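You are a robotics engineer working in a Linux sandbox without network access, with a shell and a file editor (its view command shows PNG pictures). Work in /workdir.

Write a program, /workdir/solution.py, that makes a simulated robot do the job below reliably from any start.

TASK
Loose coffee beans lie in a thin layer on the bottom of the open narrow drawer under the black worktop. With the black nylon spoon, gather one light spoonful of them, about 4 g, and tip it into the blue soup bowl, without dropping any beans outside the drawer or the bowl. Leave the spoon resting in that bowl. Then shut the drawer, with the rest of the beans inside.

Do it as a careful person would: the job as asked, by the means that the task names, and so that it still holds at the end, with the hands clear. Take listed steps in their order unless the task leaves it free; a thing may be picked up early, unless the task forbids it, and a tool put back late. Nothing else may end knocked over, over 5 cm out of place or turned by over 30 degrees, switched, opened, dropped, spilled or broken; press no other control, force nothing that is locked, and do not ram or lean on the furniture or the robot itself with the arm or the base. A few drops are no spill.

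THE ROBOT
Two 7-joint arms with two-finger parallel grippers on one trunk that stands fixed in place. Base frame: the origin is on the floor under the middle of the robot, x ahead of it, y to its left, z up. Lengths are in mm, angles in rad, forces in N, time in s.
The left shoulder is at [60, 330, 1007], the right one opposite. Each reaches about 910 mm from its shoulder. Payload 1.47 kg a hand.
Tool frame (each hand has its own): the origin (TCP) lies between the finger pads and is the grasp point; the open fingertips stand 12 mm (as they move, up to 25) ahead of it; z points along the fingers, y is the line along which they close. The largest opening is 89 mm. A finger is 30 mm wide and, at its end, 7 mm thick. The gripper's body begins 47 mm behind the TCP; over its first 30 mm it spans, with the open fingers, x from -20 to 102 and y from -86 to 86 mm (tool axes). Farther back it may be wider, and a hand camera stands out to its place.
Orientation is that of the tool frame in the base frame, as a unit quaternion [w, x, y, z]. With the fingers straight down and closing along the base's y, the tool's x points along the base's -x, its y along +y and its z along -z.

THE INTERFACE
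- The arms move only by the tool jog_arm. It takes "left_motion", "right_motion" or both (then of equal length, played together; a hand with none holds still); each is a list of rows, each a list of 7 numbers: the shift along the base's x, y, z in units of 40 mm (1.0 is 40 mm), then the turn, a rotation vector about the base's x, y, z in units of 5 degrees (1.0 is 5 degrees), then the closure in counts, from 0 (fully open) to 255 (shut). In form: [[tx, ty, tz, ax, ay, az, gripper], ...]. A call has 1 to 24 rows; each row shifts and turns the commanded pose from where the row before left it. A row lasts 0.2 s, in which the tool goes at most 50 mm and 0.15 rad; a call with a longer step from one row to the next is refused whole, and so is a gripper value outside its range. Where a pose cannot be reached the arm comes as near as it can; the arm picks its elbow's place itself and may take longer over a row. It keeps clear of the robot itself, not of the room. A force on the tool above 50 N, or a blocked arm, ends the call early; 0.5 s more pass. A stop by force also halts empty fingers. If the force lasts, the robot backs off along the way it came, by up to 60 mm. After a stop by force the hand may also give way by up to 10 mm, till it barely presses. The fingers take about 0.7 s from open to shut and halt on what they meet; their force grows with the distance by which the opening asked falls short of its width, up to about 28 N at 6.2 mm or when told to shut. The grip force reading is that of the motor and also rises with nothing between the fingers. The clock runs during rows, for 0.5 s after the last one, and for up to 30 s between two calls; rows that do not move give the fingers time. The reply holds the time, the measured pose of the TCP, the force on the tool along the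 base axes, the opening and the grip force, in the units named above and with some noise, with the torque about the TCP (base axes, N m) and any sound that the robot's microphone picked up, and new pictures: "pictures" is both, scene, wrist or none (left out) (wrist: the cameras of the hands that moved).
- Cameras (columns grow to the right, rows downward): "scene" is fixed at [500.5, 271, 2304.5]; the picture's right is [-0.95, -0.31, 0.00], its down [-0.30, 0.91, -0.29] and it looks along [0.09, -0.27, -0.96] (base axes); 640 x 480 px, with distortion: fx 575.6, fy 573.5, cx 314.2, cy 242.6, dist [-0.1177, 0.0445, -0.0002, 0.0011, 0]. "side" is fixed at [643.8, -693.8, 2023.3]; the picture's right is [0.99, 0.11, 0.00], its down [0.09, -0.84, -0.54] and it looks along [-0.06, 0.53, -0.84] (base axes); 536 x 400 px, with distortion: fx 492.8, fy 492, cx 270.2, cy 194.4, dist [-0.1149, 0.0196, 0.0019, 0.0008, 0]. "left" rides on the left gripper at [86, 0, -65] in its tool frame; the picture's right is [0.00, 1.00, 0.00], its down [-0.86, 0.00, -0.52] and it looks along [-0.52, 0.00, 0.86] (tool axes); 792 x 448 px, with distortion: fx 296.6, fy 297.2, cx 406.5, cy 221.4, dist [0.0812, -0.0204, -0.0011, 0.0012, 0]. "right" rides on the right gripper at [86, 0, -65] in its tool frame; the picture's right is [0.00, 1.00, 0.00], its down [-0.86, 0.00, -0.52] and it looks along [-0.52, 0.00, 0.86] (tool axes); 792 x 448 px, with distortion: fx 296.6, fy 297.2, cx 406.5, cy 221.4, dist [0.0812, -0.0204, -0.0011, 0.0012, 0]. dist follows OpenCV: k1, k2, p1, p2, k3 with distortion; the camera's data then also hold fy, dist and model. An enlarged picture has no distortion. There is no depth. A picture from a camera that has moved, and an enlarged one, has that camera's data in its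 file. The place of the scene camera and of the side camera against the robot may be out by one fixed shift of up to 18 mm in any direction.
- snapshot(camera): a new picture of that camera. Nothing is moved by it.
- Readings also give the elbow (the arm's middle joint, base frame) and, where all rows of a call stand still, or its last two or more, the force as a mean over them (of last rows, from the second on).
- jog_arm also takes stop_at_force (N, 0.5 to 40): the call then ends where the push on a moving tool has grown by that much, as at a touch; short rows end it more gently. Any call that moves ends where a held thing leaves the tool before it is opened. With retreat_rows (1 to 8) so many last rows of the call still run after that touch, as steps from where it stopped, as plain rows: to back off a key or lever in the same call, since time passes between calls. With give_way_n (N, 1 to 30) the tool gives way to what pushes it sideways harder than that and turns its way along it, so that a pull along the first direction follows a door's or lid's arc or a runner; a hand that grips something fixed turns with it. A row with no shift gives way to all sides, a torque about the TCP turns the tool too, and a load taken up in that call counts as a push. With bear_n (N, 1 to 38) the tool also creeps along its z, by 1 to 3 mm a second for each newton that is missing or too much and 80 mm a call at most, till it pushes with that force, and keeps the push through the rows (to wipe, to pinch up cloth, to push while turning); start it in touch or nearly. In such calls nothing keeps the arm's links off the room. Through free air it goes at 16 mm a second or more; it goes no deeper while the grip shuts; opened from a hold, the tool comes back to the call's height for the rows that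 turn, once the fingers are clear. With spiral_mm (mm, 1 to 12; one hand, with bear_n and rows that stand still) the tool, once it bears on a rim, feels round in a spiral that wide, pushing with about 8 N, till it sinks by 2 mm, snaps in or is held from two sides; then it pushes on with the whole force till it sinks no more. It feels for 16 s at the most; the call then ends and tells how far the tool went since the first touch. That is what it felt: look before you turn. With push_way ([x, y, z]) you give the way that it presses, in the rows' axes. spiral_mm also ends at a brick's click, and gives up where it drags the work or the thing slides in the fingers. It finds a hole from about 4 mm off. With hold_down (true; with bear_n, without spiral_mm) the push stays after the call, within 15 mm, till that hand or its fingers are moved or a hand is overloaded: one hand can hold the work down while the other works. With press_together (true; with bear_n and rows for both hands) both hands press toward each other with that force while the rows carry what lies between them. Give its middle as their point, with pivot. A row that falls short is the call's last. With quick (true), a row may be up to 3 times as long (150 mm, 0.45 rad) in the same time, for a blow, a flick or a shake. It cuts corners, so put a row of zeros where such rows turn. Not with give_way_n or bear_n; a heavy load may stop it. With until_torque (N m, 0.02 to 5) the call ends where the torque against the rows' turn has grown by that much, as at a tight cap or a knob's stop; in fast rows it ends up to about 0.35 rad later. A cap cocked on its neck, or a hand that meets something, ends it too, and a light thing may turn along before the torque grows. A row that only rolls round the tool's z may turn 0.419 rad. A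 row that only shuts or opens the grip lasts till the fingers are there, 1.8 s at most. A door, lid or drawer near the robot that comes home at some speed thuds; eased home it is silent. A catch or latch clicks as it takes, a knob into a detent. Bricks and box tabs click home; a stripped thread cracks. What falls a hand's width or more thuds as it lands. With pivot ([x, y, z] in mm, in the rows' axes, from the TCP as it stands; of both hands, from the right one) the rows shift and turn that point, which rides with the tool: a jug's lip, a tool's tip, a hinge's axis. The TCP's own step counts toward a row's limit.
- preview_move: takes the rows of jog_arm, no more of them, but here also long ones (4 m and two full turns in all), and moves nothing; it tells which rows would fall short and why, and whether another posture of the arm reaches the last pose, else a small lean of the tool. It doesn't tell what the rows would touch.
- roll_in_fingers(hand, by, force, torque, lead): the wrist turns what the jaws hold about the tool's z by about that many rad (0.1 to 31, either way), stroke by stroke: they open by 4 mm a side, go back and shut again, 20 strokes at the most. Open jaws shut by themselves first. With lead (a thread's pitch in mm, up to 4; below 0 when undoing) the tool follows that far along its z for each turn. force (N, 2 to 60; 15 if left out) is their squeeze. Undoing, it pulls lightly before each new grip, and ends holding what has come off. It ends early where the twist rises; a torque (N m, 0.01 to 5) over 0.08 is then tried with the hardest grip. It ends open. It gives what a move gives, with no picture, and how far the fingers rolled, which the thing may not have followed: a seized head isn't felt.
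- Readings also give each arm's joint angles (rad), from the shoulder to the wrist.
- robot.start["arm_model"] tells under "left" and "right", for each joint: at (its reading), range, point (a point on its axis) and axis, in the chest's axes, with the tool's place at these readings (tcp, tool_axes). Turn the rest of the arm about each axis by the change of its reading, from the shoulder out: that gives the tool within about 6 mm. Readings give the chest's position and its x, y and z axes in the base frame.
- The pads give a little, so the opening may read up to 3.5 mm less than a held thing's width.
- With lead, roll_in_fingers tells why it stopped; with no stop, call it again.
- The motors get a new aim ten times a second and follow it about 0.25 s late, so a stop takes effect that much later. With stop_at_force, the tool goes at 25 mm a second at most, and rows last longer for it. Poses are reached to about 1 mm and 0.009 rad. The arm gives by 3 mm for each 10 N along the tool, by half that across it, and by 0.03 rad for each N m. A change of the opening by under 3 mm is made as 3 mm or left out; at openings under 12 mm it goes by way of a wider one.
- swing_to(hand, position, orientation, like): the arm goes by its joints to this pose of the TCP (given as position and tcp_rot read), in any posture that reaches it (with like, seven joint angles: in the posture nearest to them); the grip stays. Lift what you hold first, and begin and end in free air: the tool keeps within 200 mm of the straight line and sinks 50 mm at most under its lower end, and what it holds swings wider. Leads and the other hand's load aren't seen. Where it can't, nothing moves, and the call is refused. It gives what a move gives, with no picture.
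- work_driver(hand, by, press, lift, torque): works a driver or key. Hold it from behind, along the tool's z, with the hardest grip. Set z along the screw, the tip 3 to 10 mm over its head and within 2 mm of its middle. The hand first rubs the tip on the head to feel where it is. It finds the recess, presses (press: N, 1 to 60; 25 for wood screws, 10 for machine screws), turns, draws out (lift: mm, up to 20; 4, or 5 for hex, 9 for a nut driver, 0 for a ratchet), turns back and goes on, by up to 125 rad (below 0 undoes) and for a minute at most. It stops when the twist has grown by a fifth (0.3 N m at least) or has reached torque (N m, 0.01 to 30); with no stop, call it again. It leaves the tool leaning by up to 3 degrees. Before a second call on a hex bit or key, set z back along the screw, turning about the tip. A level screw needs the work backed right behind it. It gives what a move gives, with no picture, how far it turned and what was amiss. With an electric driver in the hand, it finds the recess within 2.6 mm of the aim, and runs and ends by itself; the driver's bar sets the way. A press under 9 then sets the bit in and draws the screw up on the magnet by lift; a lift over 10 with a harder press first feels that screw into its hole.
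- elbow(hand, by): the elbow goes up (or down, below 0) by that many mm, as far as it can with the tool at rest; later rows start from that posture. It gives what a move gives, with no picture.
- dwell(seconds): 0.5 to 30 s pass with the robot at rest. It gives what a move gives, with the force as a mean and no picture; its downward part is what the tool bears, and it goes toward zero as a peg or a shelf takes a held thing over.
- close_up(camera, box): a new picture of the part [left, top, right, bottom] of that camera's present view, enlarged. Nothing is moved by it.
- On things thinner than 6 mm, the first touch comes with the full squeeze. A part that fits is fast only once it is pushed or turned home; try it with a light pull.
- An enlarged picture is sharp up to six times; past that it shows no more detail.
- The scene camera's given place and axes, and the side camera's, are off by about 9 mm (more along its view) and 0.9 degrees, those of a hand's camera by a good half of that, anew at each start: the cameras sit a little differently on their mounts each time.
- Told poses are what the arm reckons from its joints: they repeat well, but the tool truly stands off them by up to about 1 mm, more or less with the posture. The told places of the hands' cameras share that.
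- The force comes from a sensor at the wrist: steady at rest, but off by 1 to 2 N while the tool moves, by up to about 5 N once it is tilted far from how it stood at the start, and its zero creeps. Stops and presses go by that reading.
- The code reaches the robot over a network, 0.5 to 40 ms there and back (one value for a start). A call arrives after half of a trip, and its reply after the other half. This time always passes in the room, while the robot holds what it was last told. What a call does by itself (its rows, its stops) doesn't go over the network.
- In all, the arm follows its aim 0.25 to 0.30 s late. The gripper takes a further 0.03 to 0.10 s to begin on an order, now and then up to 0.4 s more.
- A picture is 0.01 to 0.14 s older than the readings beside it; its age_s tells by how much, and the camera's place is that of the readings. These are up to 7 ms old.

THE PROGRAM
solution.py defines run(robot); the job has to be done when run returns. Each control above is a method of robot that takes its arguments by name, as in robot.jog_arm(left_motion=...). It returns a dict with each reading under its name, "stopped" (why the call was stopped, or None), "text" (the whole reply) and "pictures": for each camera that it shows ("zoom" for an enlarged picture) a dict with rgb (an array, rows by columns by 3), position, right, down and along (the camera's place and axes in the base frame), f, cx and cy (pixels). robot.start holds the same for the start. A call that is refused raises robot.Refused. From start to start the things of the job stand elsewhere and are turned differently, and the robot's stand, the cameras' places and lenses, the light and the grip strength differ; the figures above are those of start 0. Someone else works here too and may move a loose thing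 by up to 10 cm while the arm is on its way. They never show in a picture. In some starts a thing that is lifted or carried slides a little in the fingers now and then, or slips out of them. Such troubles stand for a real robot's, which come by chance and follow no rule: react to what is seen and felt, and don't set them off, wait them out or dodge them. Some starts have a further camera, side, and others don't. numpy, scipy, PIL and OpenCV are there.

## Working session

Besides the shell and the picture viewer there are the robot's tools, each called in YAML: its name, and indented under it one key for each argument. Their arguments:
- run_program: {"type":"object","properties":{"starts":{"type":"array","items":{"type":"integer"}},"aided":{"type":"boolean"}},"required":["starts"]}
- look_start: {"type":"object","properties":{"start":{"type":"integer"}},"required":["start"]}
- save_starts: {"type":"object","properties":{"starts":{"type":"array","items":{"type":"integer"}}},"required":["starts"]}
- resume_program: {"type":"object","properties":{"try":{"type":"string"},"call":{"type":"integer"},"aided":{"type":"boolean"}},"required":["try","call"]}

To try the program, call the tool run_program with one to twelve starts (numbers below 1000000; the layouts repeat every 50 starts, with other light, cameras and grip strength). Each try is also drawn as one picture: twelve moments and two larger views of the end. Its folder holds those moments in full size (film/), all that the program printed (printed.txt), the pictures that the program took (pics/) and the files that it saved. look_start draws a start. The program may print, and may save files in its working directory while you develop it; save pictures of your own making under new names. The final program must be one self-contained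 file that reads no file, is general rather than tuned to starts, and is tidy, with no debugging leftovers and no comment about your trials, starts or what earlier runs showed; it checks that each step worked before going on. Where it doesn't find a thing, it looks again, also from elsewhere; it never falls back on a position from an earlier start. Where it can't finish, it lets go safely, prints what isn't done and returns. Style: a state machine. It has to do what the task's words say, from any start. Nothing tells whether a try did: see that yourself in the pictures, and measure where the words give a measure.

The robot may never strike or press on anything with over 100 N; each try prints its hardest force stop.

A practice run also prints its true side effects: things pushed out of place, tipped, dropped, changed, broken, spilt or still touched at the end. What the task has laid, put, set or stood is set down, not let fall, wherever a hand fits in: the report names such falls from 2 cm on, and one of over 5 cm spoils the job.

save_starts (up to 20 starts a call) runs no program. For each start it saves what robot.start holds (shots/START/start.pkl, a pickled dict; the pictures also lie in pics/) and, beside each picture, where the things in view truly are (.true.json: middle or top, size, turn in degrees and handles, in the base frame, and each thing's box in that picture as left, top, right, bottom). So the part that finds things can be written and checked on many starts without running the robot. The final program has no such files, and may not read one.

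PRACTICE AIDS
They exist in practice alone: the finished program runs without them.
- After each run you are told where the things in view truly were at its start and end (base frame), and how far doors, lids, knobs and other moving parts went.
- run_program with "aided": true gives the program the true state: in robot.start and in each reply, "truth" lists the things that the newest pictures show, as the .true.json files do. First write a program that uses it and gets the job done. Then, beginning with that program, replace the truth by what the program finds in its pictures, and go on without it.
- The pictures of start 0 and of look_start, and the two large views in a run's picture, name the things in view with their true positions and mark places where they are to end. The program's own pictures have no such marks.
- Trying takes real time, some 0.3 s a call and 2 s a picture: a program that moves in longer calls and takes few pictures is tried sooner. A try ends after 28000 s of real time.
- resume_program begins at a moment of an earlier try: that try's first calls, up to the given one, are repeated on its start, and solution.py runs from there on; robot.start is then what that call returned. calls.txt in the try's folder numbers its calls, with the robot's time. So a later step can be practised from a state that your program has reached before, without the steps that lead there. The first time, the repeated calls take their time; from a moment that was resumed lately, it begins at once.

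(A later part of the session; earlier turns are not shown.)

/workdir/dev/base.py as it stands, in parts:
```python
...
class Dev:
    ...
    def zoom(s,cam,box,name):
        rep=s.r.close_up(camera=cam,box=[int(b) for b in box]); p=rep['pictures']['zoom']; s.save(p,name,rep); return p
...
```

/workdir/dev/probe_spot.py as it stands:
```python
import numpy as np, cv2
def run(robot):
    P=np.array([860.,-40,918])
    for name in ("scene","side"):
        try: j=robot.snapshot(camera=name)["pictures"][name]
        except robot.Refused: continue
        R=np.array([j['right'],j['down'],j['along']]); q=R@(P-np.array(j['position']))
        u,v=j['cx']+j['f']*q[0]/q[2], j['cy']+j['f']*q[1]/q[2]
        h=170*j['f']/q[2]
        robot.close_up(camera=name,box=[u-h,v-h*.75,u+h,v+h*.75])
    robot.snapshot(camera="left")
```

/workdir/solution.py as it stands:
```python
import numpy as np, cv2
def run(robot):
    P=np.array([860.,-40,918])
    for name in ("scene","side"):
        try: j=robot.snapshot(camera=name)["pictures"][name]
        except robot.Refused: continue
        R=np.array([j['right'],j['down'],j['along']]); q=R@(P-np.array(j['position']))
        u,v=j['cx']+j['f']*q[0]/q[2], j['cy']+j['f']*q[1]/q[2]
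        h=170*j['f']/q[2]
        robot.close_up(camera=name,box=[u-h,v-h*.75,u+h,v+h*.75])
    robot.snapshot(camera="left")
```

resume_program:
  try: "055_start763454"
  call: 72

```text
start 763454: the program ran to its end; ended at 138 s after 5 calls; force stops 0; side effects: pan spoon is still touched; picture: runs/056_start763454/film.png
truly, at the start (base frame, mm): nylon spoon middle [890.0, 166.0, 919.0], turned 113.0 degrees; narrow cabinet drawer middle [503.0, -200.0, 767.0], slid to 420.0 (shut 0.0, open 430.0); soup bowl middle [801.0, -47.0, 943.0], turned -1.0 degrees
truly, at the end (base frame, mm): nylon spoon middle [756.0, -24.0, 965.0], turned -117.0 degrees; narrow cabinet drawer middle [503.0, -200.0, 767.0], slid to 420.0 (shut 0.0, open 430.0); soup bowl middle [801.0, -47.0, 943.0], turned -1.0 degrees; dishwasher start button middle [700.0, -11.0, 805.0], slid to -0.0 (shut 0.0, open 2.0); dishwasher cycle button middle [708.0, 53.0, 812.0], slid to -0.0 (shut 0.0, open 2.0); dishwasher dry button middle [704.0, 23.0, 805.0], slid to -0.0 (shut 0.0, open 2.0); sea salt canister middle [1076.0, -184.0, 1023.0], turned -139.0 degrees; cooking spray can middle [1069.0, -282.0, 1021.0], turned -137.0 degrees
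truly, parts that move: narrow cabinet drawer slides from 0 (shut) to 430 (open) mm: 420 at the start, 420 to 420 on the way, 420 at the end; dishwasher cycle button slides from 0 (shut) to 2 (open) mm: -0 at the start, -0 to -0 on the way, -0 at the end; dishwasher dry button slides from 0 (shut) to 2 (open) mm: -0 at the start, -0 to -0 on the way, -0 at the end; dishwasher start button slides from 0 (shut) to 2 (open) mm: -0 at the start, -0 to -0 on the way, -0 at the end; front left burner knob turns from 0 (shut) to 200 (open) degrees: 0 at the start, 0 to 0 on the way, 0 at the end; sign slider slides from 0 (shut) to 88 (open) mm: -0 at the start, -0 to -0 on the way, -0 at the end; dishwasher upper rack slides from 0 (shut) to 430 (open) mm: 0 at the start, 0 to 0 on the way, 0 at the end; foil box lid turns from 0 (shut) to 130 (open) degrees: 58 at the start, 58 to 58 on the way, 58 at the end
```

resume_program:
  try: "055_start763454"
  call: 74

```text
start 763454: the program ran to its end; ended at 141 s after 5 calls; force stops 0; side effects: none; picture: runs/057_start763454/film.png
truly, at the start (base frame, mm): nylon spoon middle [890.0, 166.0, 919.0], turned 113.0 degrees; narrow cabinet drawer middle [503.0, -200.0, 767.0], slid to 420.0 (shut 0.0, open 430.0); soup bowl middle [801.0, -47.0, 943.0], turned -1.0 degrees
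truly, at the end (base frame, mm): nylon spoon middle [756.0, -25.0, 965.0], turned -118.0 degrees; narrow cabinet drawer middle [503.0, -200.0, 767.0], slid to 420.0 (shut 0.0, open 430.0); soup bowl middle [801.0, -47.0, 943.0], turned -1.0 degrees; dishwasher cycle button middle [708.0, 53.0, 812.0], slid to -0.0 (shut 0.0, open 2.0); dishwasher start button middle [700.0, -11.0, 805.0], slid to -0.0 (shut 0.0, open 2.0); dishwasher dry button middle [704.0, 23.0, 805.0], slid to -0.0 (shut 0.0, open 2.0); sea salt canister middle [1076.0, -184.0, 1023.0], turned -139.0 degrees
truly, parts that move: narrow cabinet drawer slides from 0 (shut) to 430 (open) mm: 420 at the start, 420 to 420 on the way, 420 at the end; dishwasher cycle button slides from 0 (shut) to 2 (open) mm: -0 at the start, -0 to -0 on the way, -0 at the end; dishwasher dry button slides from 0 (shut) to 2 (open) mm: -0 at the start, -0 to -0 on the way, -0 at the end; dishwasher start button slides from 0 (shut) to 2 (open) mm: -0 at the start, -0 to -0 on the way, -0 at the end
```

```bash
cd /workdir && python3 dev/build.py; cmp solution.py dev/final_v6.py; ls runs/056*/pics runs/057*/pics; python3 - <<'E'
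import cv2,glob,numpy as np
rows=[]
for d in ('056','057'):
    z=sorted(glob.glob(f'runs/{d}_*/pics/*zoom.png'))[-2:]
    rows.append(np.hstack([cv2.resize((255*(cv2.imread(f)/255.)**.7).astype(np.uint8),(640,480)) for f in z]))
cv2.imwrite('/tmp/a.png',np.vstack(rows))
E
```

```text
1533 lines
runs/056_start763454/pics:
093_scene.json
093_scene.png
094_zoom.json
094_zoom.png
095_side.json
095_side.png
096_zoom.json
096_zoom.png
097_left.json
097_left.png

runs/057_start763454/pics:
095_scene.json
095_scene.png
096_zoom.json
096_zoom.png
097_side.json
097_side.png
098_zoom.json
098_zoom.png
099_left.json
099_left.png
```

View /tmp/a.png

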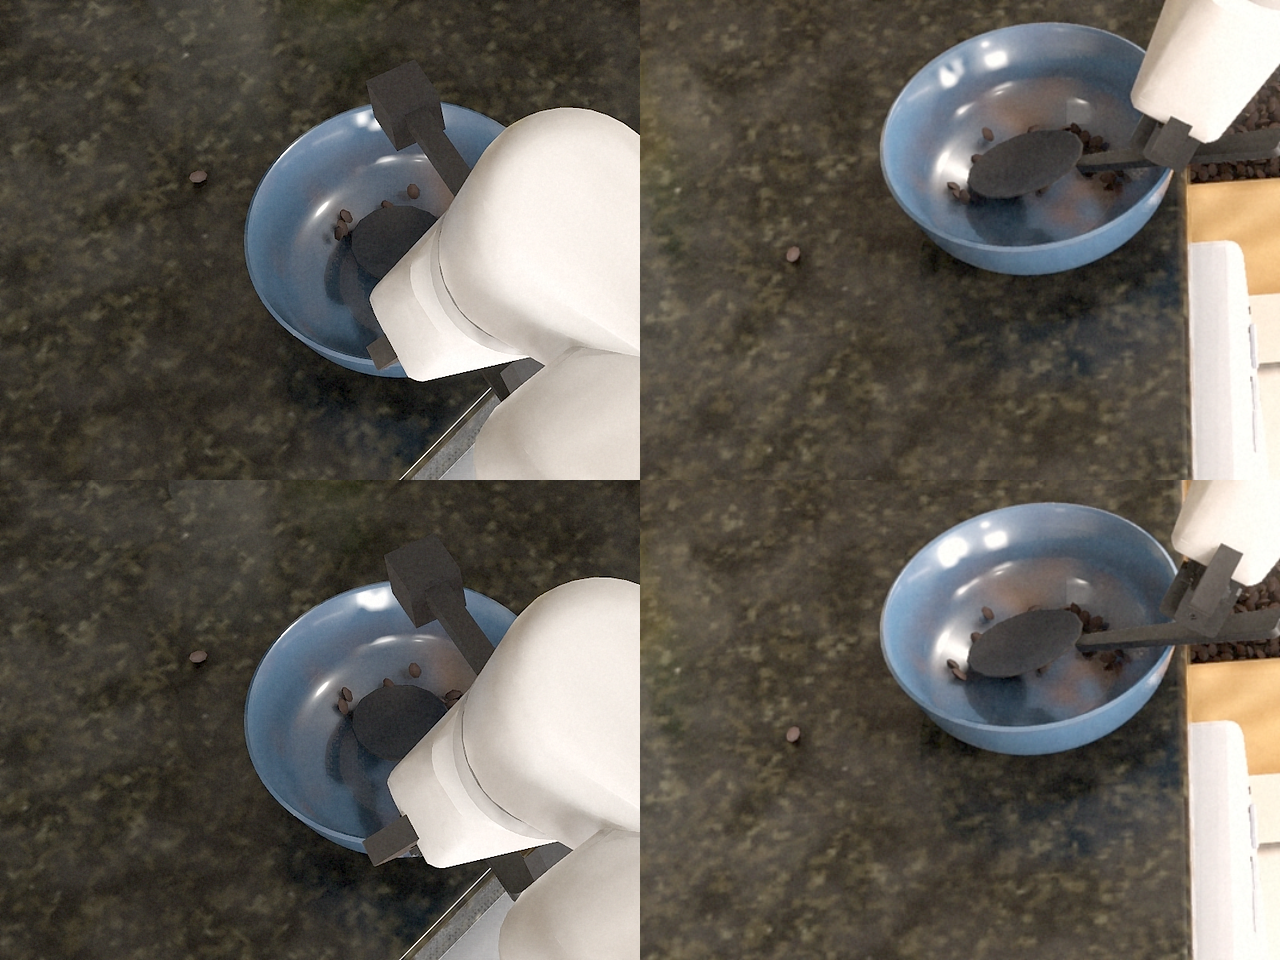

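```bash
cd /workdir && cp dev/probe_spot.py solution.py
```

```text
(no output)
```

resume_program:
  try: "055_start763454"
  call: 65

```text
start 763454: the program ran to its end; ended at 126 s after 5 calls; force stops 0; side effects: spilled 4 ml or g; pan spoon is still touched; something was spilt; picture: runs/058_start763454/film.png
truly, at the start (base frame, mm): nylon spoon middle [890.0, 166.0, 919.0], turned 113.0 degrees; narrow cabinet drawer middle [503.0, -200.0, 767.0], slid to 420.0 (shut 0.0, open 430.0); soup bowl middle [801.0, -47.0, 943.0], turned -1.0 degrees
truly, at the end (base frame, mm): nylon spoon middle [718.0, -5.0, 990.0], turned -117.0 degrees; narrow cabinet drawer middle [503.0, -200.0, 767.0], slid to 420.0 (shut 0.0, open 430.0); soup bowl middle [801.0, -47.0, 943.0], turned -1.0 degrees; dishwasher cycle button middle [708.0, 53.0, 812.0], slid to -0.0 (shut 0.0, open 2.0); dishwasher dry button middle [704.0, 23.0, 805.0], slid to -0.0 (shut 0.0, open 2.0); dishwasher start button middle [700.0, -11.0, 805.0], slid to -0.0 (shut 0.0, open 2.0); sea salt canister middle [1076.0, -184.0, 1023.0], turned -139.0 degrees
truly, parts that move: narrow cabinet drawer slides from 0 (shut) to 430 (open) mm: 420 at the start, 420 to 420 on the way, 420 at the end; dishwasher cycle button slides from 0 (shut) to 2 (open) mm: -0 at the start, -0 to -0 on the way, -0 at the end; dishwasher dry button slides from 0 (shut) to 2 (open) mm: -0 at the start, -0 to -0 on the way, -0 at the end; dishwasher start button slides from 0 (shut) to 2 (open) mm: -0 at the start, -0 to -0 on the way, -0 at the end; front left burner knob turns from 0 (shut) to 200 (open) degrees: 0 at the start, 0 to 0 on the way, 0 at the end; sign slider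 slides from 0 (shut) to 88 (open) mm: -0 at the start, -0 to -0 on the way, -0 at the end; dishwasher upper rack slides from 0 (shut) to 430 (open) mm: 0 at the start, 0 to 0 on the way, 0 at the end; foil box lid turns from 0 (shut) to 130 (open) degrees: 58 at the start, 58 to 58 on the way, 58 at the end
```

resume_program:
  try: "055_start763454"
  call: 67

```text
start 763454: the program ran to its end; ended at 130 s after 5 calls; force stops 0; side effects: pan spoon is still touched; picture: runs/059_start763454/film.png
truly, at the start (base frame, mm): nylon spoon middle [890.0, 166.0, 919.0], turned 113.0 degrees; narrow cabinet drawer middle [503.0, -200.0, 767.0], slid to 420.0 (shut 0.0, open 430.0); soup bowl middle [801.0, -47.0, 943.0], turned -1.0 degrees
truly, at the end (base frame, mm): nylon spoon middle [719.0, -3.0, 990.0], turned -147.0 degrees; narrow cabinet drawer middle [503.0, -200.0, 767.0], slid to 420.0 (shut 0.0, open 430.0); soup bowl middle [801.0, -47.0, 943.0], turned -1.0 degrees; dishwasher start button middle [700.0, -11.0, 805.0], slid to -0.0 (shut 0.0, open 2.0); dishwasher cycle button middle [708.0, 53.0, 812.0], slid to -0.0 (shut 0.0, open 2.0); dishwasher dry button middle [704.0, 23.0, 805.0], slid to -0.0 (shut 0.0, open 2.0); sea salt canister middle [1076.0, -184.0, 1023.0], turned -139.0 degrees
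truly, parts that move: narrow cabinet drawer slides from 0 (shut) to 430 (open) mm: 420 at the start, 420 to 420 on the way, 420 at the end; dishwasher cycle button slides from 0 (shut) to 2 (open) mm: -0 at the start, -0 to -0 on the way, -0 at the end; dishwasher dry button slides from 0 (shut) to 2 (open) mm: -0 at the start, -0 to -0 on the way, -0 at the end; dishwasher start button slides from 0 (shut) to 2 (open) mm: -0 at the start, -0 to -0 on the way, -0 at the end
```

resume_program:
  try: "055_start763454"
  call: 69

```text
start 763454: the program ran to its end; ended at 133 s after 5 calls; force stops 0; side effects: pan spoon is still touched; picture: runs/060_start763454/film.png
truly, at the start (base frame, mm): nylon spoon middle [890.0, 166.0, 919.0], turned 113.0 degrees; narrow cabinet drawer middle [503.0, -200.0, 767.0], slid to 420.0 (shut 0.0, open 430.0); soup bowl middle [801.0, -47.0, 943.0], turned -1.0 degrees
truly, at the end (base frame, mm): nylon spoon middle [717.0, -5.0, 990.0], turned -117.0 degrees; narrow cabinet drawer middle [503.0, -200.0, 767.0], slid to 420.0 (shut 0.0, open 430.0); soup bowl middle [801.0, -47.0, 943.0], turned -1.0 degrees; dishwasher cycle button middle [708.0, 53.0, 812.0], slid to -0.0 (shut 0.0, open 2.0); dishwasher dry button middle [704.0, 23.0, 805.0], slid to -0.0 (shut 0.0, open 2.0); dishwasher start button middle [700.0, -11.0, 805.0], slid to -0.0 (shut 0.0, open 2.0); sea salt canister middle [1076.0, -184.0, 1023.0], turned -139.0 degrees
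truly, parts that move: narrow cabinet drawer slides from 0 (shut) to 430 (open) mm: 420 at the start, 420 to 420 on the way, 420 at the end; dishwasher cycle button slides from 0 (shut) to 2 (open) mm: -0 at the start, -0 to -0 on the way, -0 at the end; dishwasher dry button slides from 0 (shut) to 2 (open) mm: -0 at the start, -0 to -0 on the way, -0 at the end; dishwasher start button slides from 0 (shut) to 2 (open) mm: -0 at the start, -0 to -0 on the way, -0 at the end
```

resume_program:
  try: "055_start763454"
  call: 71

```text
start 763454: the program ran to its end; ended at 136 s after 5 calls; force stops 0; side effects: pan spoon is still touched; picture: runs/061_start763454/film.png
truly, at the start (base frame, mm): nylon spoon middle [890.0, 166.0, 919.0], turned 113.0 degrees; narrow cabinet drawer middle [503.0, -200.0, 767.0], slid to 420.0 (shut 0.0, open 430.0); soup bowl middle [801.0, -47.0, 943.0], turned -1.0 degrees
truly, at the end (base frame, mm): nylon spoon middle [755.0, -24.0, 974.0], turned -117.0 degrees; narrow cabinet drawer middle [503.0, -200.0, 767.0], slid to 420.0 (shut 0.0, open 430.0); soup bowl middle [801.0, -47.0, 943.0], turned -1.0 degrees; dishwasher start button middle [700.0, -11.0, 805.0], slid to -0.0 (shut 0.0, open 2.0); dishwasher cycle button middle [708.0, 53.0, 812.0], slid to -0.0 (shut 0.0, open 2.0); dishwasher dry button middle [704.0, 23.0, 805.0], slid to -0.0 (shut 0.0, open 2.0); sea salt canister middle [1076.0, -184.0, 1023.0], turned -139.0 degrees; cooking spray can middle [1069.0, -282.0, 1021.0], turned -137.0 degrees
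truly, parts that move: narrow cabinet drawer slides from 0 (shut) to 430 (open) mm: 420 at the start, 420 to 420 on the way, 420 at the end; dishwasher cycle button slides from 0 (shut) to 2 (open) mm: -0 at the start, -0 to -0 on the way, -0 at the end; dishwasher dry button slides from 0 (shut) to 2 (open) mm: -0 at the start, -0 to -0 on the way, -0 at the end; dishwasher start button slides from 0 (shut) to 2 (open) mm: -0 at the start, -0 to -0 on the way, -0 at the end
```

```bash
cd /workdir && python3 dev/build.py; cmp solution.py dev/final_v6.py; python3 - <<'E'
import cv2,glob,numpy as np
rows=[]
for d in ('058','059','060','061'):
    z=sorted(glob.glob(f'runs/{d}_*/pics/*zoom.png'))[-2:]
    rows.append(np.hstack([cv2.resize((255*(cv2.imread(f)/255.)**.7).astype(np.uint8),(640,480))[:400] for f in z]))
cv2.imwrite('/tmp/a.png',np.vstack(rows))
E
```

```text
1533 lines
```

View /tmp/a.png

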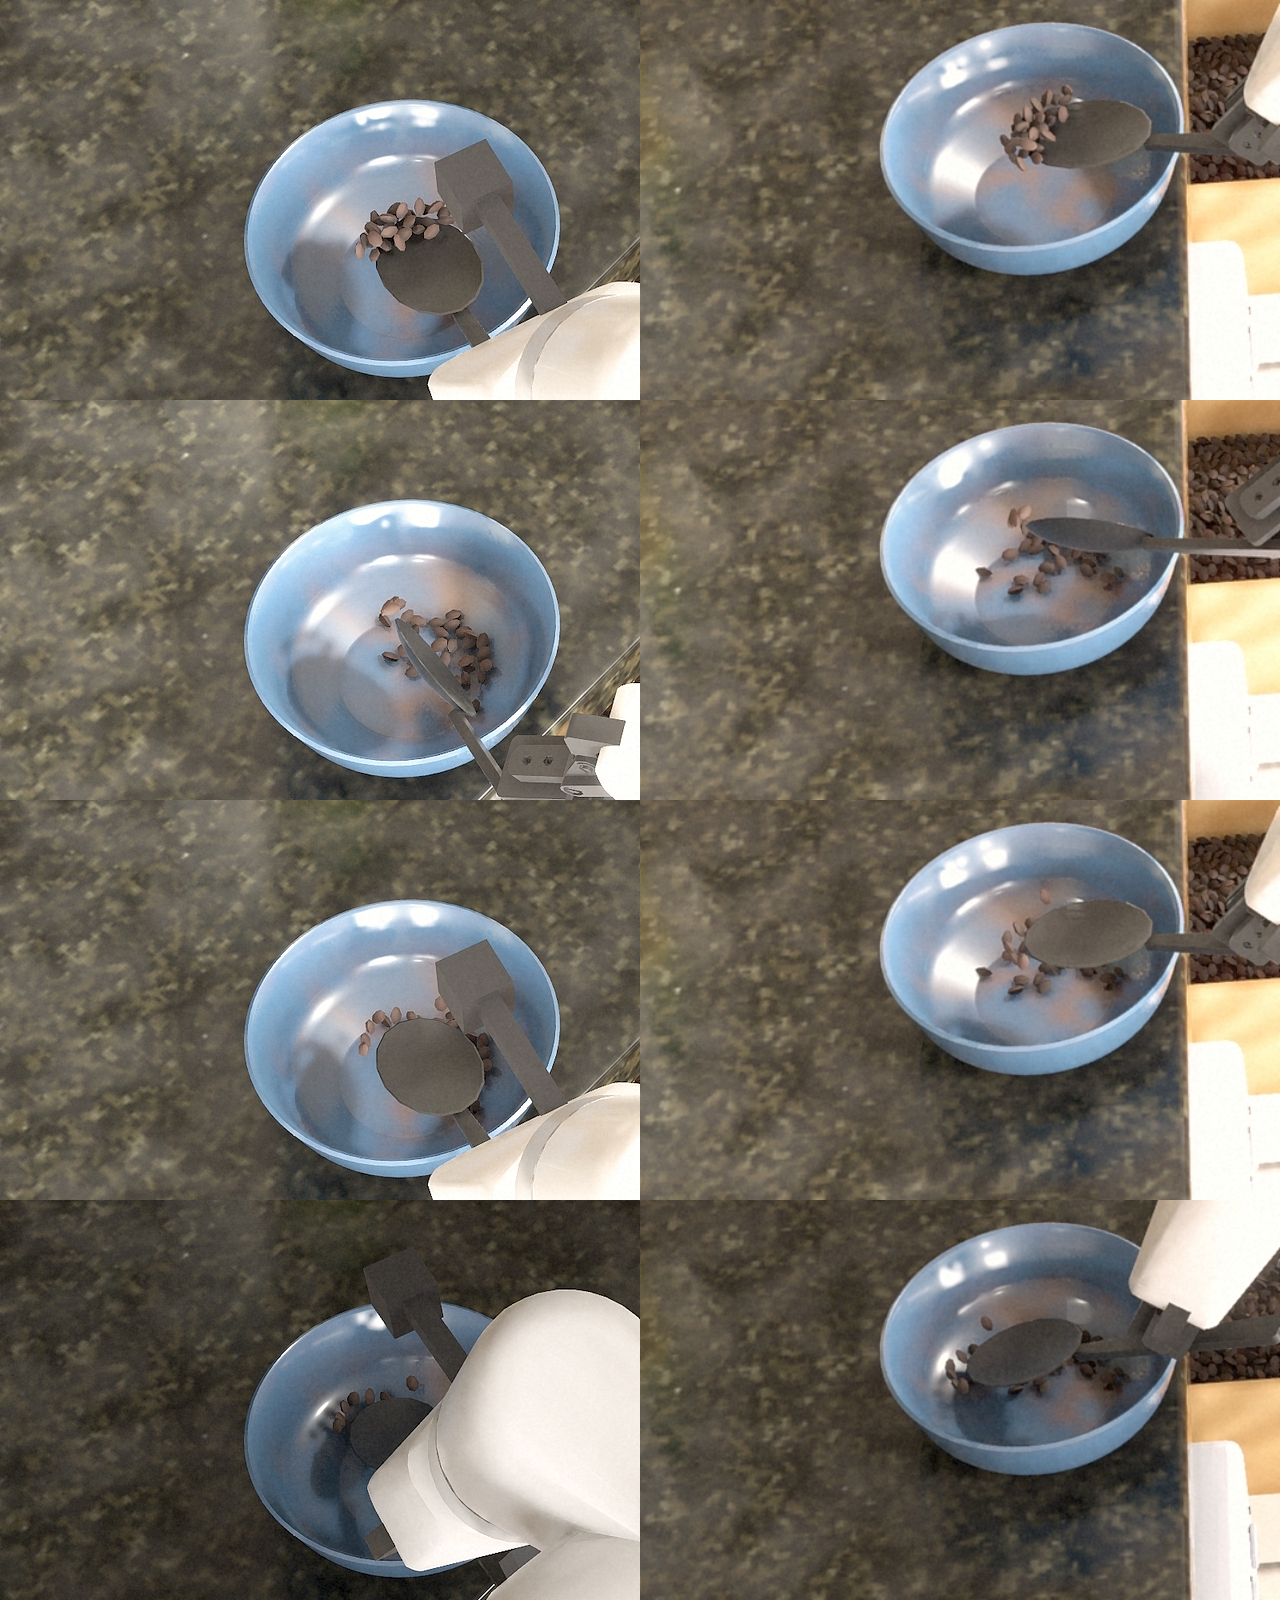

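```bash
cd /workdir && ls dev src && cat dev/build.py && sed -n 1,135p solution.py
```

```text
dev:
after.py
arms.py
base.py
bowls.py
build.py
count.py
crop.py
e1.py
e10.py
e2.py
e3.py
e4.py
e5.py
e6.py
e7.py
e8.py
e9.py
ed.py
fin.py
final_049.py
final_v6.py
g_room_with_rake.py
heapdata.py
heaps.py
hv.py
kin.py
lg.sh
loads.py
m1.py
m2.py
m3.py
m4.py
mont.py
off.py
patch.py
probe_spot.py
rect.py
s6.py
seq.py
spot.py
src_v1
src_v2
src_v3
src_v4
src_v5
src_v6
st.py
t1.py
t2.py
t3.py
t4.py
t5.py
t6.py
t7.py
t8.py
t9.py
tail.py
truth.py
x1.py
x2.py
x3.py
x4.py
x5.py
x6.py
x7.py
x8.py
x9.py

src:
a_geometry.py
b_view.py
c_drawer.py
d_calib.py
e_things.py
f_arm.py
g_room.py
j_job.py
"""build.py                      final
   build.py exp.py|-             dev
   build.py exp.py|- RUN PIC STATE   dev, resuming just before picture PIC of RUN in that state"""
import sys,glob,pickle,re,base64,os
src=''.join(open(f).read() for f in sorted(glob.glob('/workdir/src/[a-z]_*.py')))
if len(sys.argv)>1:
    keys=[pickle.load(open(f'/workdir/shots/{i}/start.pkl','rb'))['left_position'] for i in range(30)]
    tail=open('/workdir/dev/tail.py').read()
    exp=open(sys.argv[1]).read() if sys.argv[1]!='-' else ''
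    resume=None
    if len(sys.argv)>2:
        R,n=sys.argv[2],int(sys.argv[3])
        d=pickle.load(open(glob.glob(f'{R}/{n:02d}_*.pkl')[0],'rb')); d.pop('truth')
        st=pickle.load(open(f'/workdir/shots/{int(R.split("start")[-1])%50}/start.pkl','rb'))
        for p in st['pictures'].values(): p.pop('rgb')
        st.pop('truth',None)
        if 'call' not in d:
            pics=[int(l.split()[0]) for l in open(R+'/calls.txt') if 'snapshot' in l or 'close_up' in l]
            d['call']=pics[n-1+len(pics)-len(glob.glob(R+'/[0-9]*.pkl'))]-1
            m=[float(x) for x in re.findall(r'-?\d+\.\d*',[l for l in open(R+'/log.txt') if 'mount' in l][0])]
            from scipy.spatial.transform import Rotation
            d['mount']=(m[:3],Rotation.from_rotvec(m[3:],degrees=True).as_matrix()); d['drawer_x']=-370.
        d['start']=st; d['state']=sys.argv[4]; resume=base64.b64encode(pickle.dumps(d)); print('resume at call',d['call'])
    src+=f'\nRESUME={resume}\nLAYOUT_KEYS={keys}\n'+tail.replace('#EXPERIMENT',exp)
    names=sorted(set(re.findall(r'(?:return|else|state =|visits =) self\.(\w+)\b(?![(.])',src))&set(re.findall(r'def (\w+)\(self',src))-{'carried'})
    src=src.replace('in STATES:',f'in {names}:')
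open('/workdir/solution.py','w').write(src); compile(src,'s','exec'); print(len(src.splitlines()),'lines')
exec(src,{})
"""Spoon about 4 g of coffee beans from the open drawer into the blue bowl, leave the
spoon in the bowl and shut the drawer.

One hand works at a time, and its camera does the measuring. The hand that reaches into
the drawer holds the spoon; the other helps only with what that one cannot reach.
Lengths are in mm and angles in degrees, except for joint angles.
"""
import contextlib
import itertools
from collections import Counter
from typing import NamedTuple

import cv2
import numpy as np
from scipy.optimize import least_squares
from scipy.spatial.transform import Rotation

WANTED_GRAMS = 4.0
WANTED_AREA = 1720.0        # square mm within the outline of a heap of this weight, as the hand's camera sees it

# The kitchen's frame has its origin on the floor under the worktop's front edge, on
# the drawer's middle line; x points into the cabinet and y to the left.
WORKTOP_Z = 915.0
DRAWER_HALF_WIDTH = 97.0
DRAWER_WALL_Z = 827.0
DRAWER_FLOOR_Z = 735.0
BEANS_Z = 745.0
PANEL_DEPTH = 32.0          # from the drawer's inner front to the face of its panel
USUAL_OPENING = 370.0       # of the drawer's inner front from the edge, where the search for the edge begins
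PANEL_SHUT_X = 18.0

BOWL_RADIUS = 79.5
BOWL_RIM_Z = WORKTOP_Z + 56.0
BOWL_WALL_LEAN = 20.0

# The spoon's frame has its origin at the dish's tip, level with the rim; x points from
# the handle towards the tip.
SPOON_LENGTH = 200.0
SPOON_HEIGHT = 8.0
DISH_LENGTH = 75.0
DISH_WIDTH = 50.0
DISH_MIDDLE = np.array([-DISH_LENGTH / 2, 0.0, 0.0])
PEN_FROM_TIP = 138.0        # where the fingers hold the handle for scooping
CARRY_Z = WORKTOP_Z + 92.0
CARRY_PITCH = 4.0           # beans run off the dish's rear when it leans back
SCOOP_PITCH = 28.0
SCOOP_SPOTS = ((-165, 32), (-165, -32), (-100, 32), (-100, -32))

CAMERA_PLACE = np.array([86.0, 0.0, -65.0])
CAMERA_AXES = np.array([[0, 1, 0], [-0.8558, 0, -0.5173], [-0.5173, 0, 0.8558]])
FINGER_CORNER = np.array([-15.0, 0.0, 25.0])    # of the shut fingertips, away from the camera
FINGERTIP_GAP = 0.6
FULL_OPENING = 89.0
X, Y, Z = np.eye(3)


class Trouble(Exception):
    """A step that cannot be finished."""


class SpoonLost(Exception):
    """The spoon has left the fingers."""


def unit(v):
    v = np.asarray(v, float)
    return v / np.linalg.norm(v, axis=-1, keepdims=True)


def turn(axis, degrees):
    return cv2.Rodrigues(np.radians(degrees) * np.asarray(axis, float))[0]


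def heading(v):
    return float(np.degrees(np.arctan2(v[1], v[0])))


def wrap(degrees):
    return (degrees + 180.0) % 360.0 - 180.0


def grid(xs, ys, zs):
    """All points with these coordinates, as an array [x, y, z, 3] without unit axes."""
    return np.stack(np.meshgrid(xs, ys, zs, indexing="ij"), -1).astype(float).squeeze()


class Pose:
    """A rigid frame; pose @ other chains frames and pose(points) carries points out of it."""

    def __init__(self, p=(0, 0, 0), r=np.eye(3)):
        self.p = np.array(p, float)
        self.r = np.array(r, float)

    @classmethod
    def at(cls, p, yaw, pitch=0.0, roll=0.0):
        return cls(p, turn(Z, yaw) @ turn(Y, pitch) @ turn(X, roll))

    @property
    def yaw(self):
        return heading(self.r[:, 0])

    def __matmul__(self, other):
        return Pose(self(other.p), self.r @ other.r)

    def __call__(self, points):
        return np.asarray(points, float) @ self.r.T + self.p

    def inverse(self):
        return Pose(-self.p @ self.r, self.r.T)

    def shifted(self, by):
        return Pose(self.p + by, self.r)

    def step_to(self, other):
        """The shift and the rotation vector (rad) that lead to the other pose."""
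        return other.p - self.p, Rotation.from_matrix(other.r @ self.r.T).as_rotvec()

    def towards(self, other, share):
        shift, spin = self.step_to(other)
        return Pose(self.p + share * shift, Rotation.from_rotvec(share * spin).as_matrix() @ self.r)


class View:
    """A picture with its camera. With a tool pose and opening, the fingers are masked."""

    def __init__(self, picture, tool=None, opening=0.0):
        self.rgb = np.asarray(picture["rgb"], np.float32)
        axes = np.array([picture["right"], picture["down"], picture["along"]], float)
        self.camera = Pose(picture["position"], Rotation.from_matrix(axes.T).as_matrix())
        self.focal = np.array([picture["f"], picture.get("fy", picture["f"])])
        self.middle = np.array([picture["cx"], picture["cy"]])
        self.dist = np.array(picture.get("dist", np.zeros(5)), float)
        self.tool = tool
        self.free = np.ones(self.rgb.shape[:2], np.float32)
        if tool is not None:
```

```bash
cd /workdir && sed -n '/^class Hand/,/^class Job/p' solution.py; sed -n '/^def fit_held_spoon/,/^def bean_areas/p' solution.py;  sed -n '/^class View/,/^def /p' solution.py
```

```text
class Hand:
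    """Moves one hand and keeps track of the pose that it was last told."""

    ROW_SECONDS = 0.2
    MOST_ROWS = 24

    def __init__(self, robot, side):
        self.robot, self.side = robot, side
        self.reading = robot.start
        self.arm = Kinematics(robot.start, side)
        self.aim = self.pose
        self.closure = 0
        self.mount = None       # how the camera truly sits against its told pose, once that is measured

    def read(self, name):
        return np.array(self.reading[f"{self.side}_{name}"], float)

    @property
    def pose(self):
        return Pose(self.read("position"), Rotation.from_quat(np.roll(self.read("tcp_rot"), -1)).as_matrix())

    @property
    def opening(self):
        return float(self.read("opening"))

    @property
    def parking(self):
        """The joint angles that put the hand high up at its own side, with the elbow behind the shoulder."""
        outward = 1 if self.side == "left" else -1
        roll = np.clip(self.read("joint angles")[6], -2.4, 2.4)
        return np.array([0.15 * outward, -0.39, 0.38 * outward, 1.49, 0.16 * outward, 2.02, roll])

    def rows(self, poses):
        steps = [a.step_to(b) for a, b in zip([self.aim] + poses, poses)]
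        return [[*(shift / 40).tolist(), *(np.degrees(spin) / 5).tolist(), self.closure] for shift, spin in steps]

    def can_follow(self, poses):
        reply = self.robot.preview_move(**{f"{self.side}_motion": self.rows(poses)})
        return "would fall short" not in reply["text"]

    def follow(self, poses, **options):
        """Plays one row for each pose. Returns why it was stopped, or None."""
        for first in range(0, len(poses), self.MOST_ROWS):
            part = poses[first:first + self.MOST_ROWS]
            self.reading = self.robot.jog_arm(**{f"{self.side}_motion": self.rows(part)}, **options)
            shift, spin = self.pose.step_to(part[-1])
            short = np.linalg.norm(shift) > 8 or np.linalg.norm(spin) > 0.06
            if self.reading["stopped"] or short:
                self.aim = self.pose
                return self.reading["stopped"] or "the arm fell short"
            self.aim = part[-1]
        return None

    def move(self, goal, speed=130.0, spin=26.0, about=Pose()):
        """Eases to the goal; the origin of `about`, a frame on the tool, goes in a straight line."""
        start, goal, back = self.aim @ about, goal @ about, about.inverse()
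        angle = np.linalg.norm(start.step_to(goal)[1])
        length = np.linalg.norm(goal.p - start.p) + angle * np.linalg.norm(about.p)
        rows = max(length / speed, np.degrees(angle) / spin) / self.ROW_SECONDS + 1
        legs = int(np.ceil(rows / self.MOST_ROWS))
        shares = np.linspace(0, 1, int(np.ceil(rows / legs)) + 1)[1:]
        for leg in range(legs):
            stopped = self.follow([start.towards(goal, (leg + u * u * (3 - 2 * u)) / legs) @ back for u in shares])
            if stopped:
                return stopped
        return None

    def feel(self, way, force, step=5.0):
        """Goes slowly along this vector. Returns whether something stopped it with this force."""
        shares = np.linspace(0, 1, int(np.ceil(np.linalg.norm(way) / step)) + 1)[1:]
        return self.follow([self.aim.shifted(share * way) for share in shares], stop_at_force=force) is not None

    def swing(self, goal, joints):
        self.reading = self.robot.swing_to(hand=self.side, position=goal.p.tolist(), like=joints.tolist(),
                                           orientation=np.roll(Rotation.from_matrix(goal.r).as_quat(), 1).tolist())
        self.aim = self.pose if self.reading["stopped"] else goal
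        return self.reading["stopped"]

    def order_opening(self, opening):
        """The fingers go to this opening during the next move."""
        self.closure = int(round(255 * (1 - opening / FULL_OPENING)))

    def set_opening(self, opening):
        self.order_opening(opening)
        self.follow([self.aim])

    def shut_gently(self):
        closures = [*range(self.closure, 255, 18)[1:], 255, 255]
        self.reading = self.robot.jog_arm(**{f"{self.side}_motion": [[0] * 6 + [closure] for closure in closures]})
        self.closure = 255

    def wait(self, seconds=0.5):
        self.reading = self.robot.dwell(seconds=seconds)

    def look(self, box=None):
        """A view from the hand's camera, enlarged to the box if one is given."""
        if box is None:
            picture = self.robot.snapshot(camera=self.side)["pictures"][self.side]
        else:
            picture = self.robot.close_up(camera=self.side, box=[int(edge) for edge in box])["pictures"]["zoom"]
        view = View(picture, self.pose, self.opening)
        view.camera = view.camera @ (self.mount or Pose())
        return view


def hand_spheres(opening):
    """Spheres [x, y, z, radius] round the gripper, its camera and the wrist, in the tool's frame."""
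    half = opening / 2
    fingers = [[x, side * y, z, radius] for side in (1, -1) for x, y, z, radius in
               ((-7, half + 4, 15, 11), (7, half + 4, 15, 11), (0, half + 12, -12, 18), (0, half + 20, -42, 22),
                (0, 25, -92, 45))]
    return np.array(fingers + [[86, 0, -72, 34], [55, 0, -112, 28], [0, 0, -145, 52], [0, 0, -205, 58],
                               [0, 0, -290, 105]], float)


SPOON_SPHERES = np.array([[-25, 0, -4, 25], [-50, 0, -4, 25]] + [[-x, 0, -4, 9] for x in range(85, 200, 18)], float)


class Room:
    """Where the kitchen, the drawer and the bowl are, and what must be kept clear of."""

    # The tall things at the back and the stove, in the kitchen's frame. Each stands round a line:
    # x and y of its one end, x and y of its other end, its radius and its top.
    KEEP_OUT = np.array([[368, -111, 368, 80, 48, 1180],
                         [470, 60, 560, -80, 80, 1320],
                         [388, 256, 640, 90, 45, 1030],
                         [520, 640, 520, 900, 100, 975],
                         [100, -380, 600, -380, 205, 1000]], float)

    def __init__(self):
        self.kitchen = None
        self.drawer_x = -USUAL_OPENING
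        self.bowl = None

    def at(self, x, y, z, pitch=CARRY_PITCH):
        """The spoon with its tip at this place in the kitchen's frame, pointing into the cabinet."""
        return self.kitchen @ Pose.at([x, y, z], 0, pitch)

    def scooping(self, spot, stroke):
        """The spoon's poses as its tip slides down into the layer and along the bottom, and as it rises level."""
        (start, lane), pitch = spot, SCOOP_PITCH
        end = start + 30 + stroke
        keys = np.array([[start - 10, 30, pitch], [start, 15, pitch], [start + 30, -2, pitch], [end, -2, pitch],
                         [end + 16, 3, 14], [end + 20, 30, 8], [min(end + 20, -35), 70, CARRY_PITCH]])
        rows = np.cumsum([0, 3, 6, stroke / 6, 8, 7, 6])
        steps = np.linspace(0, rows[-1], int(rows[-1]) + 1)
        path = np.transpose([np.interp(steps, rows, column) for column in keys.T])
        spoons = [self.at(x, lane, DRAWER_FLOOR_Z + z, tilt) for x, z, tilt in path]
        return spoons[:int(rows[3]) + 1], spoons[int(rows[3]) + 1:]

    def clearance(self, poses, spheres):
        """For each pose, the least gap between its spheres and what stands on the worktop."""
        things = self.KEEP_OUT
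        if self.bowl is not None:
            x, y, z = self.kitchen.inverse()(self.bowl)
            things = np.vstack([things, [x, y, x, y, BOWL_RADIUS, z]])
        points = self.kitchen.inverse()(np.array([pose(spheres[:, :3]) for pose in poses]))[:, :, None]
        ways, offsets = things[:, 2:4] - things[:, :2], points[..., :2] - things[:, :2]
        shares = np.clip((offsets * ways).sum(-1) / np.maximum((ways * ways).sum(1), 1), 0, 1)
        beside = np.linalg.norm(offsets - shares[..., None] * ways, axis=-1) - things[:, 4]
        above = points[..., 2] - things[:, 5]
        gaps = np.where((beside > 0) & (above > 0), np.hypot(beside, above), np.maximum(beside, above))
        return (gaps - spheres[:, 3:]).min((1, 2))


def pinch(from_tip, lean, twist=0.0):
    """The tool in the frame of a lying spoon, with shut fingertips just clear of the worktop.

    The fingers point towards the dish by `lean` from upright, turned by `twist` about the vertical."""
    axes = turn(Y, -lean) @ np.diag([1.0, -1.0, -1.0])
    lowest_corner = [-np.interp(lean, [0, 15, 30, 45], [15, 12, 4, 0]), 0, FINGERTIP_GAP - SPOON_HEIGHT]
    return Pose.at([-from_tip, 0, 0], twist) @ Pose(lowest_corner - axes @ FINGER_CORNER, axes)


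def backed(tool, by):
    return tool.shifted(-by * tool.r[:, 2])


def fingertip_shortening(opening):
    return max(opening - 14.0, 0.0) ** 2 / 430.0


class Grip:
    """A way to take the lying spoon. With a skew, the shutting fingers turn the spoon into line."""

    opening = 38.0

    def __init__(self, from_tip, lean, reverse=0.0, skew=0.0):
        self.from_tip, self.lean, self.reverse, self.skew = from_tip, lean, reverse, skew
        self.before = pinch(from_tip, lean, reverse + skew)
        self.held = pinch(from_tip, lean, reverse)
        self.cost = 12 * abs(skew) + 4 * lean + abs(from_tip - 125)


class Rake:
    """A way to push one end of the lying spoon round the other with shut fingertips."""

    opening = 0.0
    SLACK = 4.0     # the part of the arc before the fingertips meet the spoon

    def __init__(self, angle, from_tip, twist):
        self.angle = angle
        self.pivot, beside = (DISH_MIDDLE, 24) if from_tip > DISH_LENGTH else (-165 * X, -44)
        self.before = pinch(from_tip, 52.0, twist).shifted(np.sign(angle) * beside * Y)

    def stroke(self, spoon):
        """The tool's poses along the arc, and the spoon's."""
        tool = spoon @ self.before
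        angles = np.linspace(0, self.angle + np.sign(self.angle) * self.SLACK, 25)
        spoons = [spoon @ turned_about(self.pivot, Z, angle) for angle in angles]
        return [tool.shifted(turned(self.before(FINGER_CORNER)) - tool(FINGER_CORNER)) for turned in spoons], spoons


PEN_GRIPS = [Grip(PEN_FROM_TIP - nearer, 50.0) for nearer in range(0, 21, 4)]
SHIFT_GRIPS = sorted((Grip(*values) for values in itertools.product(
    (105, 125, 150, 175), (0, 15, 25, 35, 45, 55), (0, 180), (0, -14, 14))), key=lambda grip: grip.cost)


class Planner:
    """Chooses grips and ways that the arm reaches and that keep clear of things."""

    LIFT = 10.0
    NEAR = 45.0
    PEN_REACH = 805.0       # from the shoulder to the bowl's middle, less the spoon's length ahead of the fingers
    NOT_READY = 2000.0      # the cost of a place from which the spoon has to be moved once more

    def __init__(self, arm, room):
        self.arm, self.room = arm, room
        self.pen = PEN_GRIPS[0]

    def choose_pen(self, view):
        """Takes the longest pen grip in which this hand camera still sees a heap on the dish's tip."""
        in_sight = (grip for grip in PEN_GRIPS if view.pixels((view.tool @ grip.held.inverse())(28 * X))[1] > 0)
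        self.pen = next(in_sight, PEN_GRIPS[-1])

    def usable(self, tools, opening, gap=8.0):
        return self.arm.solve(tools)[1] & (self.room.clearance(tools, hand_spheres(opening)) > gap)

    def outward(self, point):
        return unit((point - self.arm.shoulder) * [1, 1, 0])

    def approach(self, tool):
        """The pose in free air from which the hand comes down to this one."""
        return backed(tool, 90.0).shifted(55 * Z - 60 * self.outward(tool.p))

    def can_come(self, tools, opening):
        return (self.usable(tools, opening) & self.usable([backed(tool, self.NEAR) for tool in tools], opening)
                & self.usable([self.approach(tool) for tool in tools], FULL_OPENING, 25.0))

    def scoop_spots(self):
        """The places in the drawer where this arm can scoop."""
        ways = (itertools.chain(*self.room.scooping(spot, 30.0)) for spot in SCOOP_SPOTS)
        return [spot for spot, way in zip(SCOOP_SPOTS, ways)
                if self.arm.solve([spoon @ self.pen.held for spoon in way])[1].all()]

    def way_into_reach(self):
        """The shift, not too near the worktop's edge, that lets this hand lay the spoon into the bowl, or None."""
        outward, inward = self.outward(self.room.bowl), self.room.kitchen.r[:, 0]
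        excess = (self.room.bowl - self.arm.shoulder) @ outward - self.pen.from_tip - self.PEN_REACH
        way = -(excess + 30) * outward
        return way + max(65 - self.room.kitchen.inverse()(self.room.bowl + way)[0], 0) * inward if excess > 0 else None

    def rim_grip(self):
        """The other hand's tool on the bowl's rim, a quarter turn from where this hand lays the spoon's handle."""
        side = -np.sign(self.arm.shoulder[1])
        wall = Pose(side * (BOWL_RADIUS - 2) * Y, turn(X, -side * BOWL_WALL_LEAN) @ pinch(0, 25).r)
        return backed(Pose.at(self.room.bowl, heading(self.outward(self.room.bowl))) @ wall, 8.0)

    def on_worktop(self, spoons, margin):
        return np.array([self.room.kitchen.inverse()(spoon([[-20, 0, 0], [-160, 0, 0]]))[:, 0].min() > margin
                         for spoon in spoons])

    def can_use(self, spoons, spare=0.0):
        """For each spoon, whether it can be taken like a pen and lifted straight up."""
        tools = [(spoon @ self.pen.held).shifted(spare * self.outward(spoon.p)) for spoon in spoons]
        return (self.can_come(tools, self.pen.opening + spare)
                & self.usable([tool.shifted(90 * Z) for tool in tools], 20.0, 10.0 + spare)
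                & (self.room.clearance(spoons, SPOON_SPHERES) > 5.0 + spare))

    def resting_places(self):
        """Poses for the spoon on the free worktop, each with a cost that is low where the pen grip works."""
        places = grid((50, 70, 100, 150, 200), range(200, 700, 70), range(-180, 180, 15)).reshape(-1, 3)
        middles = np.array([self.room.kitchen @ Pose.at([x, y, WORKTOP_Z + SPOON_HEIGHT], yaw) for x, y, yaw in places])
        spoons = np.array([middle @ Pose(X * SPOON_LENGTH / 2) for middle in middles])
        free = (self.room.clearance(spoons, SPOON_SPHERES) > 35) & self.on_worktop(spoons, 25.0)
        middles, spoons = middles[free], spoons[free]
        askew = np.array([abs(wrap(middle.yaw - heading(self.outward(middle.p)))) for middle in middles])
        far = np.array([np.linalg.norm(middle.p - self.arm.shoulder) for middle in middles])
        ready = self.can_use(spoons)
        cramped = 300 * ~self.can_use(spoons, 20.0) + 200 * ~self.on_worktop(spoons, 50.0)
        return spoons, askew + np.where(ready, cramped, self.NOT_READY + 6 * askew + 4 * (far - far.min()))

    def carries(self, spoon, grip, places):
        """The best low ways to carry the spoon to a better place, each as its cost and tool poses."""
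        spoons, costs = places
        middle = Pose(-X * SPOON_LENGTH / 2)
        start = spoon @ middle
        goals = [goal @ middle for goal in spoons]
        lengths = np.array([np.linalg.norm(goal.p - start.p) + abs(wrap(goal.yaw - start.yaw)) for goal in goals])
        fine = self.usable([goal @ grip.held for goal in spoons], 40.0, 20.0) & (lengths + abs(grip.skew) > 15)
        costs = costs + 0.7 * lengths
        chosen = [k for k in np.argsort(costs) if fine[k]][:40]
        if not chosen:
            return []
        joints = self.arm.solve([spoon @ grip.held])[0]
        least = min(self.room.clearance([spoon], SPOON_SPHERES)[0] - 1, 12.0)
        fine, ways = True, []
        for share in np.linspace(0, 1, 11):
            carried = [start.towards(goals[k], share).shifted(self.LIFT * Z) @ middle.inverse() for k in chosen]
            ways.append([pose @ grip.held for pose in carried])
            joints, reached = self.arm.solve(ways[-1], joints, 14)
            fine = (fine & reached & (self.room.clearance(ways[-1], hand_spheres(20.0)) > 8)
                    & (self.room.clearance(carried, SPOON_SPHERES) > least))
        return [(costs[k], list(way)) for k, way, good in zip(chosen, zip(*ways), fine) if good]

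    def best_rake(self, spoon):
        """The rake that makes the spoon point most nearly away from the shoulder, or None."""
        twist = wrap(heading(self.outward(spoon(DISH_MIDDLE))) - spoon.yaw)
        angles = [whole - np.sign(whole) * rest for rest in np.arange(0, min(abs(twist) - 25, 101), 20)
                  for whole in (twist, twist - np.sign(twist) * 360) if abs(whole) - rest < 200]
        least = min(self.room.clearance([spoon], SPOON_SPHERES)[0] - 5, 12.0)
        for angle, from_tip, aside in itertools.product(angles, (168, 140, 40), (0, -30, 30)):
            rake = Rake(angle, from_tip, twist + aside)
            tools, spoons = rake.stroke(spoon)
            if (self.room.clearance(spoons, SPOON_SPHERES).min() > least and self.on_worktop(spoons, 10.0).all()
                    and self.can_come(tools[::6], 10.0).all()):
                return rake
        return None

    def best_shift(self, spoon, places, tried, rake_cost):
        """The grip or rake that best brings the spoon to a good one of the places, or None, and its cost."""
        grips = [grip for grip in SHIFT_GRIPS if grip not in tried]
        turned = [spoon @ grip.before @ grip.held.inverse() for grip in grips]
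        free = (self.room.clearance(turned, SPOON_SPHERES) > 4) & self.on_worktop(turned, 20.0)
        free |= [not grip.skew for grip in grips]
        fine = free & self.can_come([spoon @ grip.before for grip in grips], Grip.opening)
        best, best_cost, judged = None, np.inf, set()
        for grip, held_spoon in itertools.compress(zip(grips, turned), fine):
            kind = grip.from_tip, grip.lean, grip.reverse
            if grip.cost + 150 > best_cost:
                break
            if kind not in judged:
                judged.add(kind)
                ways = self.carries(held_spoon, grip, places)
                if ways and ways[0][0] + grip.cost < best_cost:
                    best, best_cost = grip, ways[0][0] + grip.cost
        rake = self.best_rake(spoon) if best_cost > rake_cost else None
        return (rake, rake_cost) if rake else (best, best_cost)


def plan_shift(scooper, helper, spoon, places, tried):
    """Which planner's hand is to shift the spoon next, and how. The helper does it where it does much better."""
    way, cost = scooper.best_shift(spoon, places, tried, Planner.NOT_READY)
    if cost > Planner.NOT_READY:
        helping, helping_cost = helper.best_shift(spoon, places, tried, 3 * Planner.NOT_READY)
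        if helping_cost < cost - 400:
            return helper, helping
    return scooper, way


class Job:
def fit_held_spoon(view, expected, loaded):
    """The pose of the spoon in the fingers. A slide is believed only where it is plain, and so is a
    tilt while beans hide the tip."""
    steps = (0.6, 0.2) if loaded else (1.0, 0.25)
    tilted = fit_spoon(view, expected, (lambda k: Pose(0.3 * k * Y),) + HELD_MOVES[1:], steps)
    slid = max((fit_spoon(view, expected, HELD_MOVES, steps) for steps in ((1.5, 0.4), (3.0, 1.0, 0.25))),
               key=lambda fit: fit.visible)
    if slid.visible > max(tilted.visible + 0.17, 0.5):
        return slid.pose
    return tilted.pose if tilted.visible > 0.55 and not loaded else expected


def find_spoon(view, kitchen, height, area):
    """The best fit of a lying spoon in this view."""
    fits = [fit_spoon(view, rough, LYING_MOVES) for rough in spot_spoon(view, kitchen, height, area)]
    return max(fits, key=lambda fit: fit.whole, default=Fit(kitchen))


def handle_on_rim(view, bowl):
    """Whether something black, the spoon's handle, breaks the blue ring of the bowl's upper wall."""
    ring = bowl + np.array([np.outer(range(60, 78, 2), turn(Z, angle)[0]) for angle in range(0, 360, 2)])
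    rgb, seen = view.sample(cv2.GaussianBlur(view.rgb, (0, 0), 1.0), ring)
    blue = (rgb[..., 2] - 0.8 * rgb[..., 0]).mean(1)[seen.all(1)]
    return len(blue) > len(ring) / 2 and blue.min() < 0.2 * np.median(blue)


def bean_areas(view, spoon):
class View:
    """A picture with its camera. With a tool pose and opening, the fingers are masked."""

    def __init__(self, picture, tool=None, opening=0.0):
        self.rgb = np.asarray(picture["rgb"], np.float32)
        axes = np.array([picture["right"], picture["down"], picture["along"]], float)
        self.camera = Pose(picture["position"], Rotation.from_matrix(axes.T).as_matrix())
        self.focal = np.array([picture["f"], picture.get("fy", picture["f"])])
        self.middle = np.array([picture["cx"], picture["cy"]])
        self.dist = np.array(picture.get("dist", np.zeros(5)), float)
        self.tool = tool
        self.free = np.ones(self.rgb.shape[:2], np.float32)
        if tool is not None:
            for side in (-1, 1):
                tip = grid([-19, 19], side * (opening / 2 + np.array([-4, 12])), [28 - opening / 7])
                root = grid([-22, 22], side * (opening / 2 + np.array([-12, 48])), [-52])
                corners = self.pixels(tool(np.vstack([tip, root]).reshape(-1, 3)))
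                cv2.fillConvexPoly(self.free, cv2.convexHull(corners.astype(np.int32)), 0)

    def pixels(self, points):
        local = self.camera.inverse()(points)
        flat = np.clip(local[..., :2] / np.maximum(local[..., 2:], 1.0), -1.6, 1.6)
        x, y = flat[..., 0], flat[..., 1]
        k1, k2, p1, p2, k3 = self.dist
        r2 = x * x + y * y
        radial = 1 + r2 * (k1 + r2 * (k2 + r2 * k3))
        bent = np.stack([x * radial + 2 * p1 * x * y + p2 * (r2 + 2 * x * x),
                         y * radial + 2 * p2 * x * y + p1 * (r2 + 2 * y * y)], -1)
        return bent * self.focal + self.middle

    def sample(self, image, points):
        """The image's values at a 2-D array of points, and which of these are in view."""
        where = self.pixels(points).astype(np.float32)
        values = cv2.remap(image, where, None, cv2.INTER_LINEAR, borderMode=cv2.BORDER_REPLICATE)
        return values, cv2.remap(self.free, where, None, cv2.INTER_LINEAR) > 0.99

    def brightness(self):
        return np.log(self.rgb.mean(2) + 12.0)


def best_match(features, template, yaws):
```

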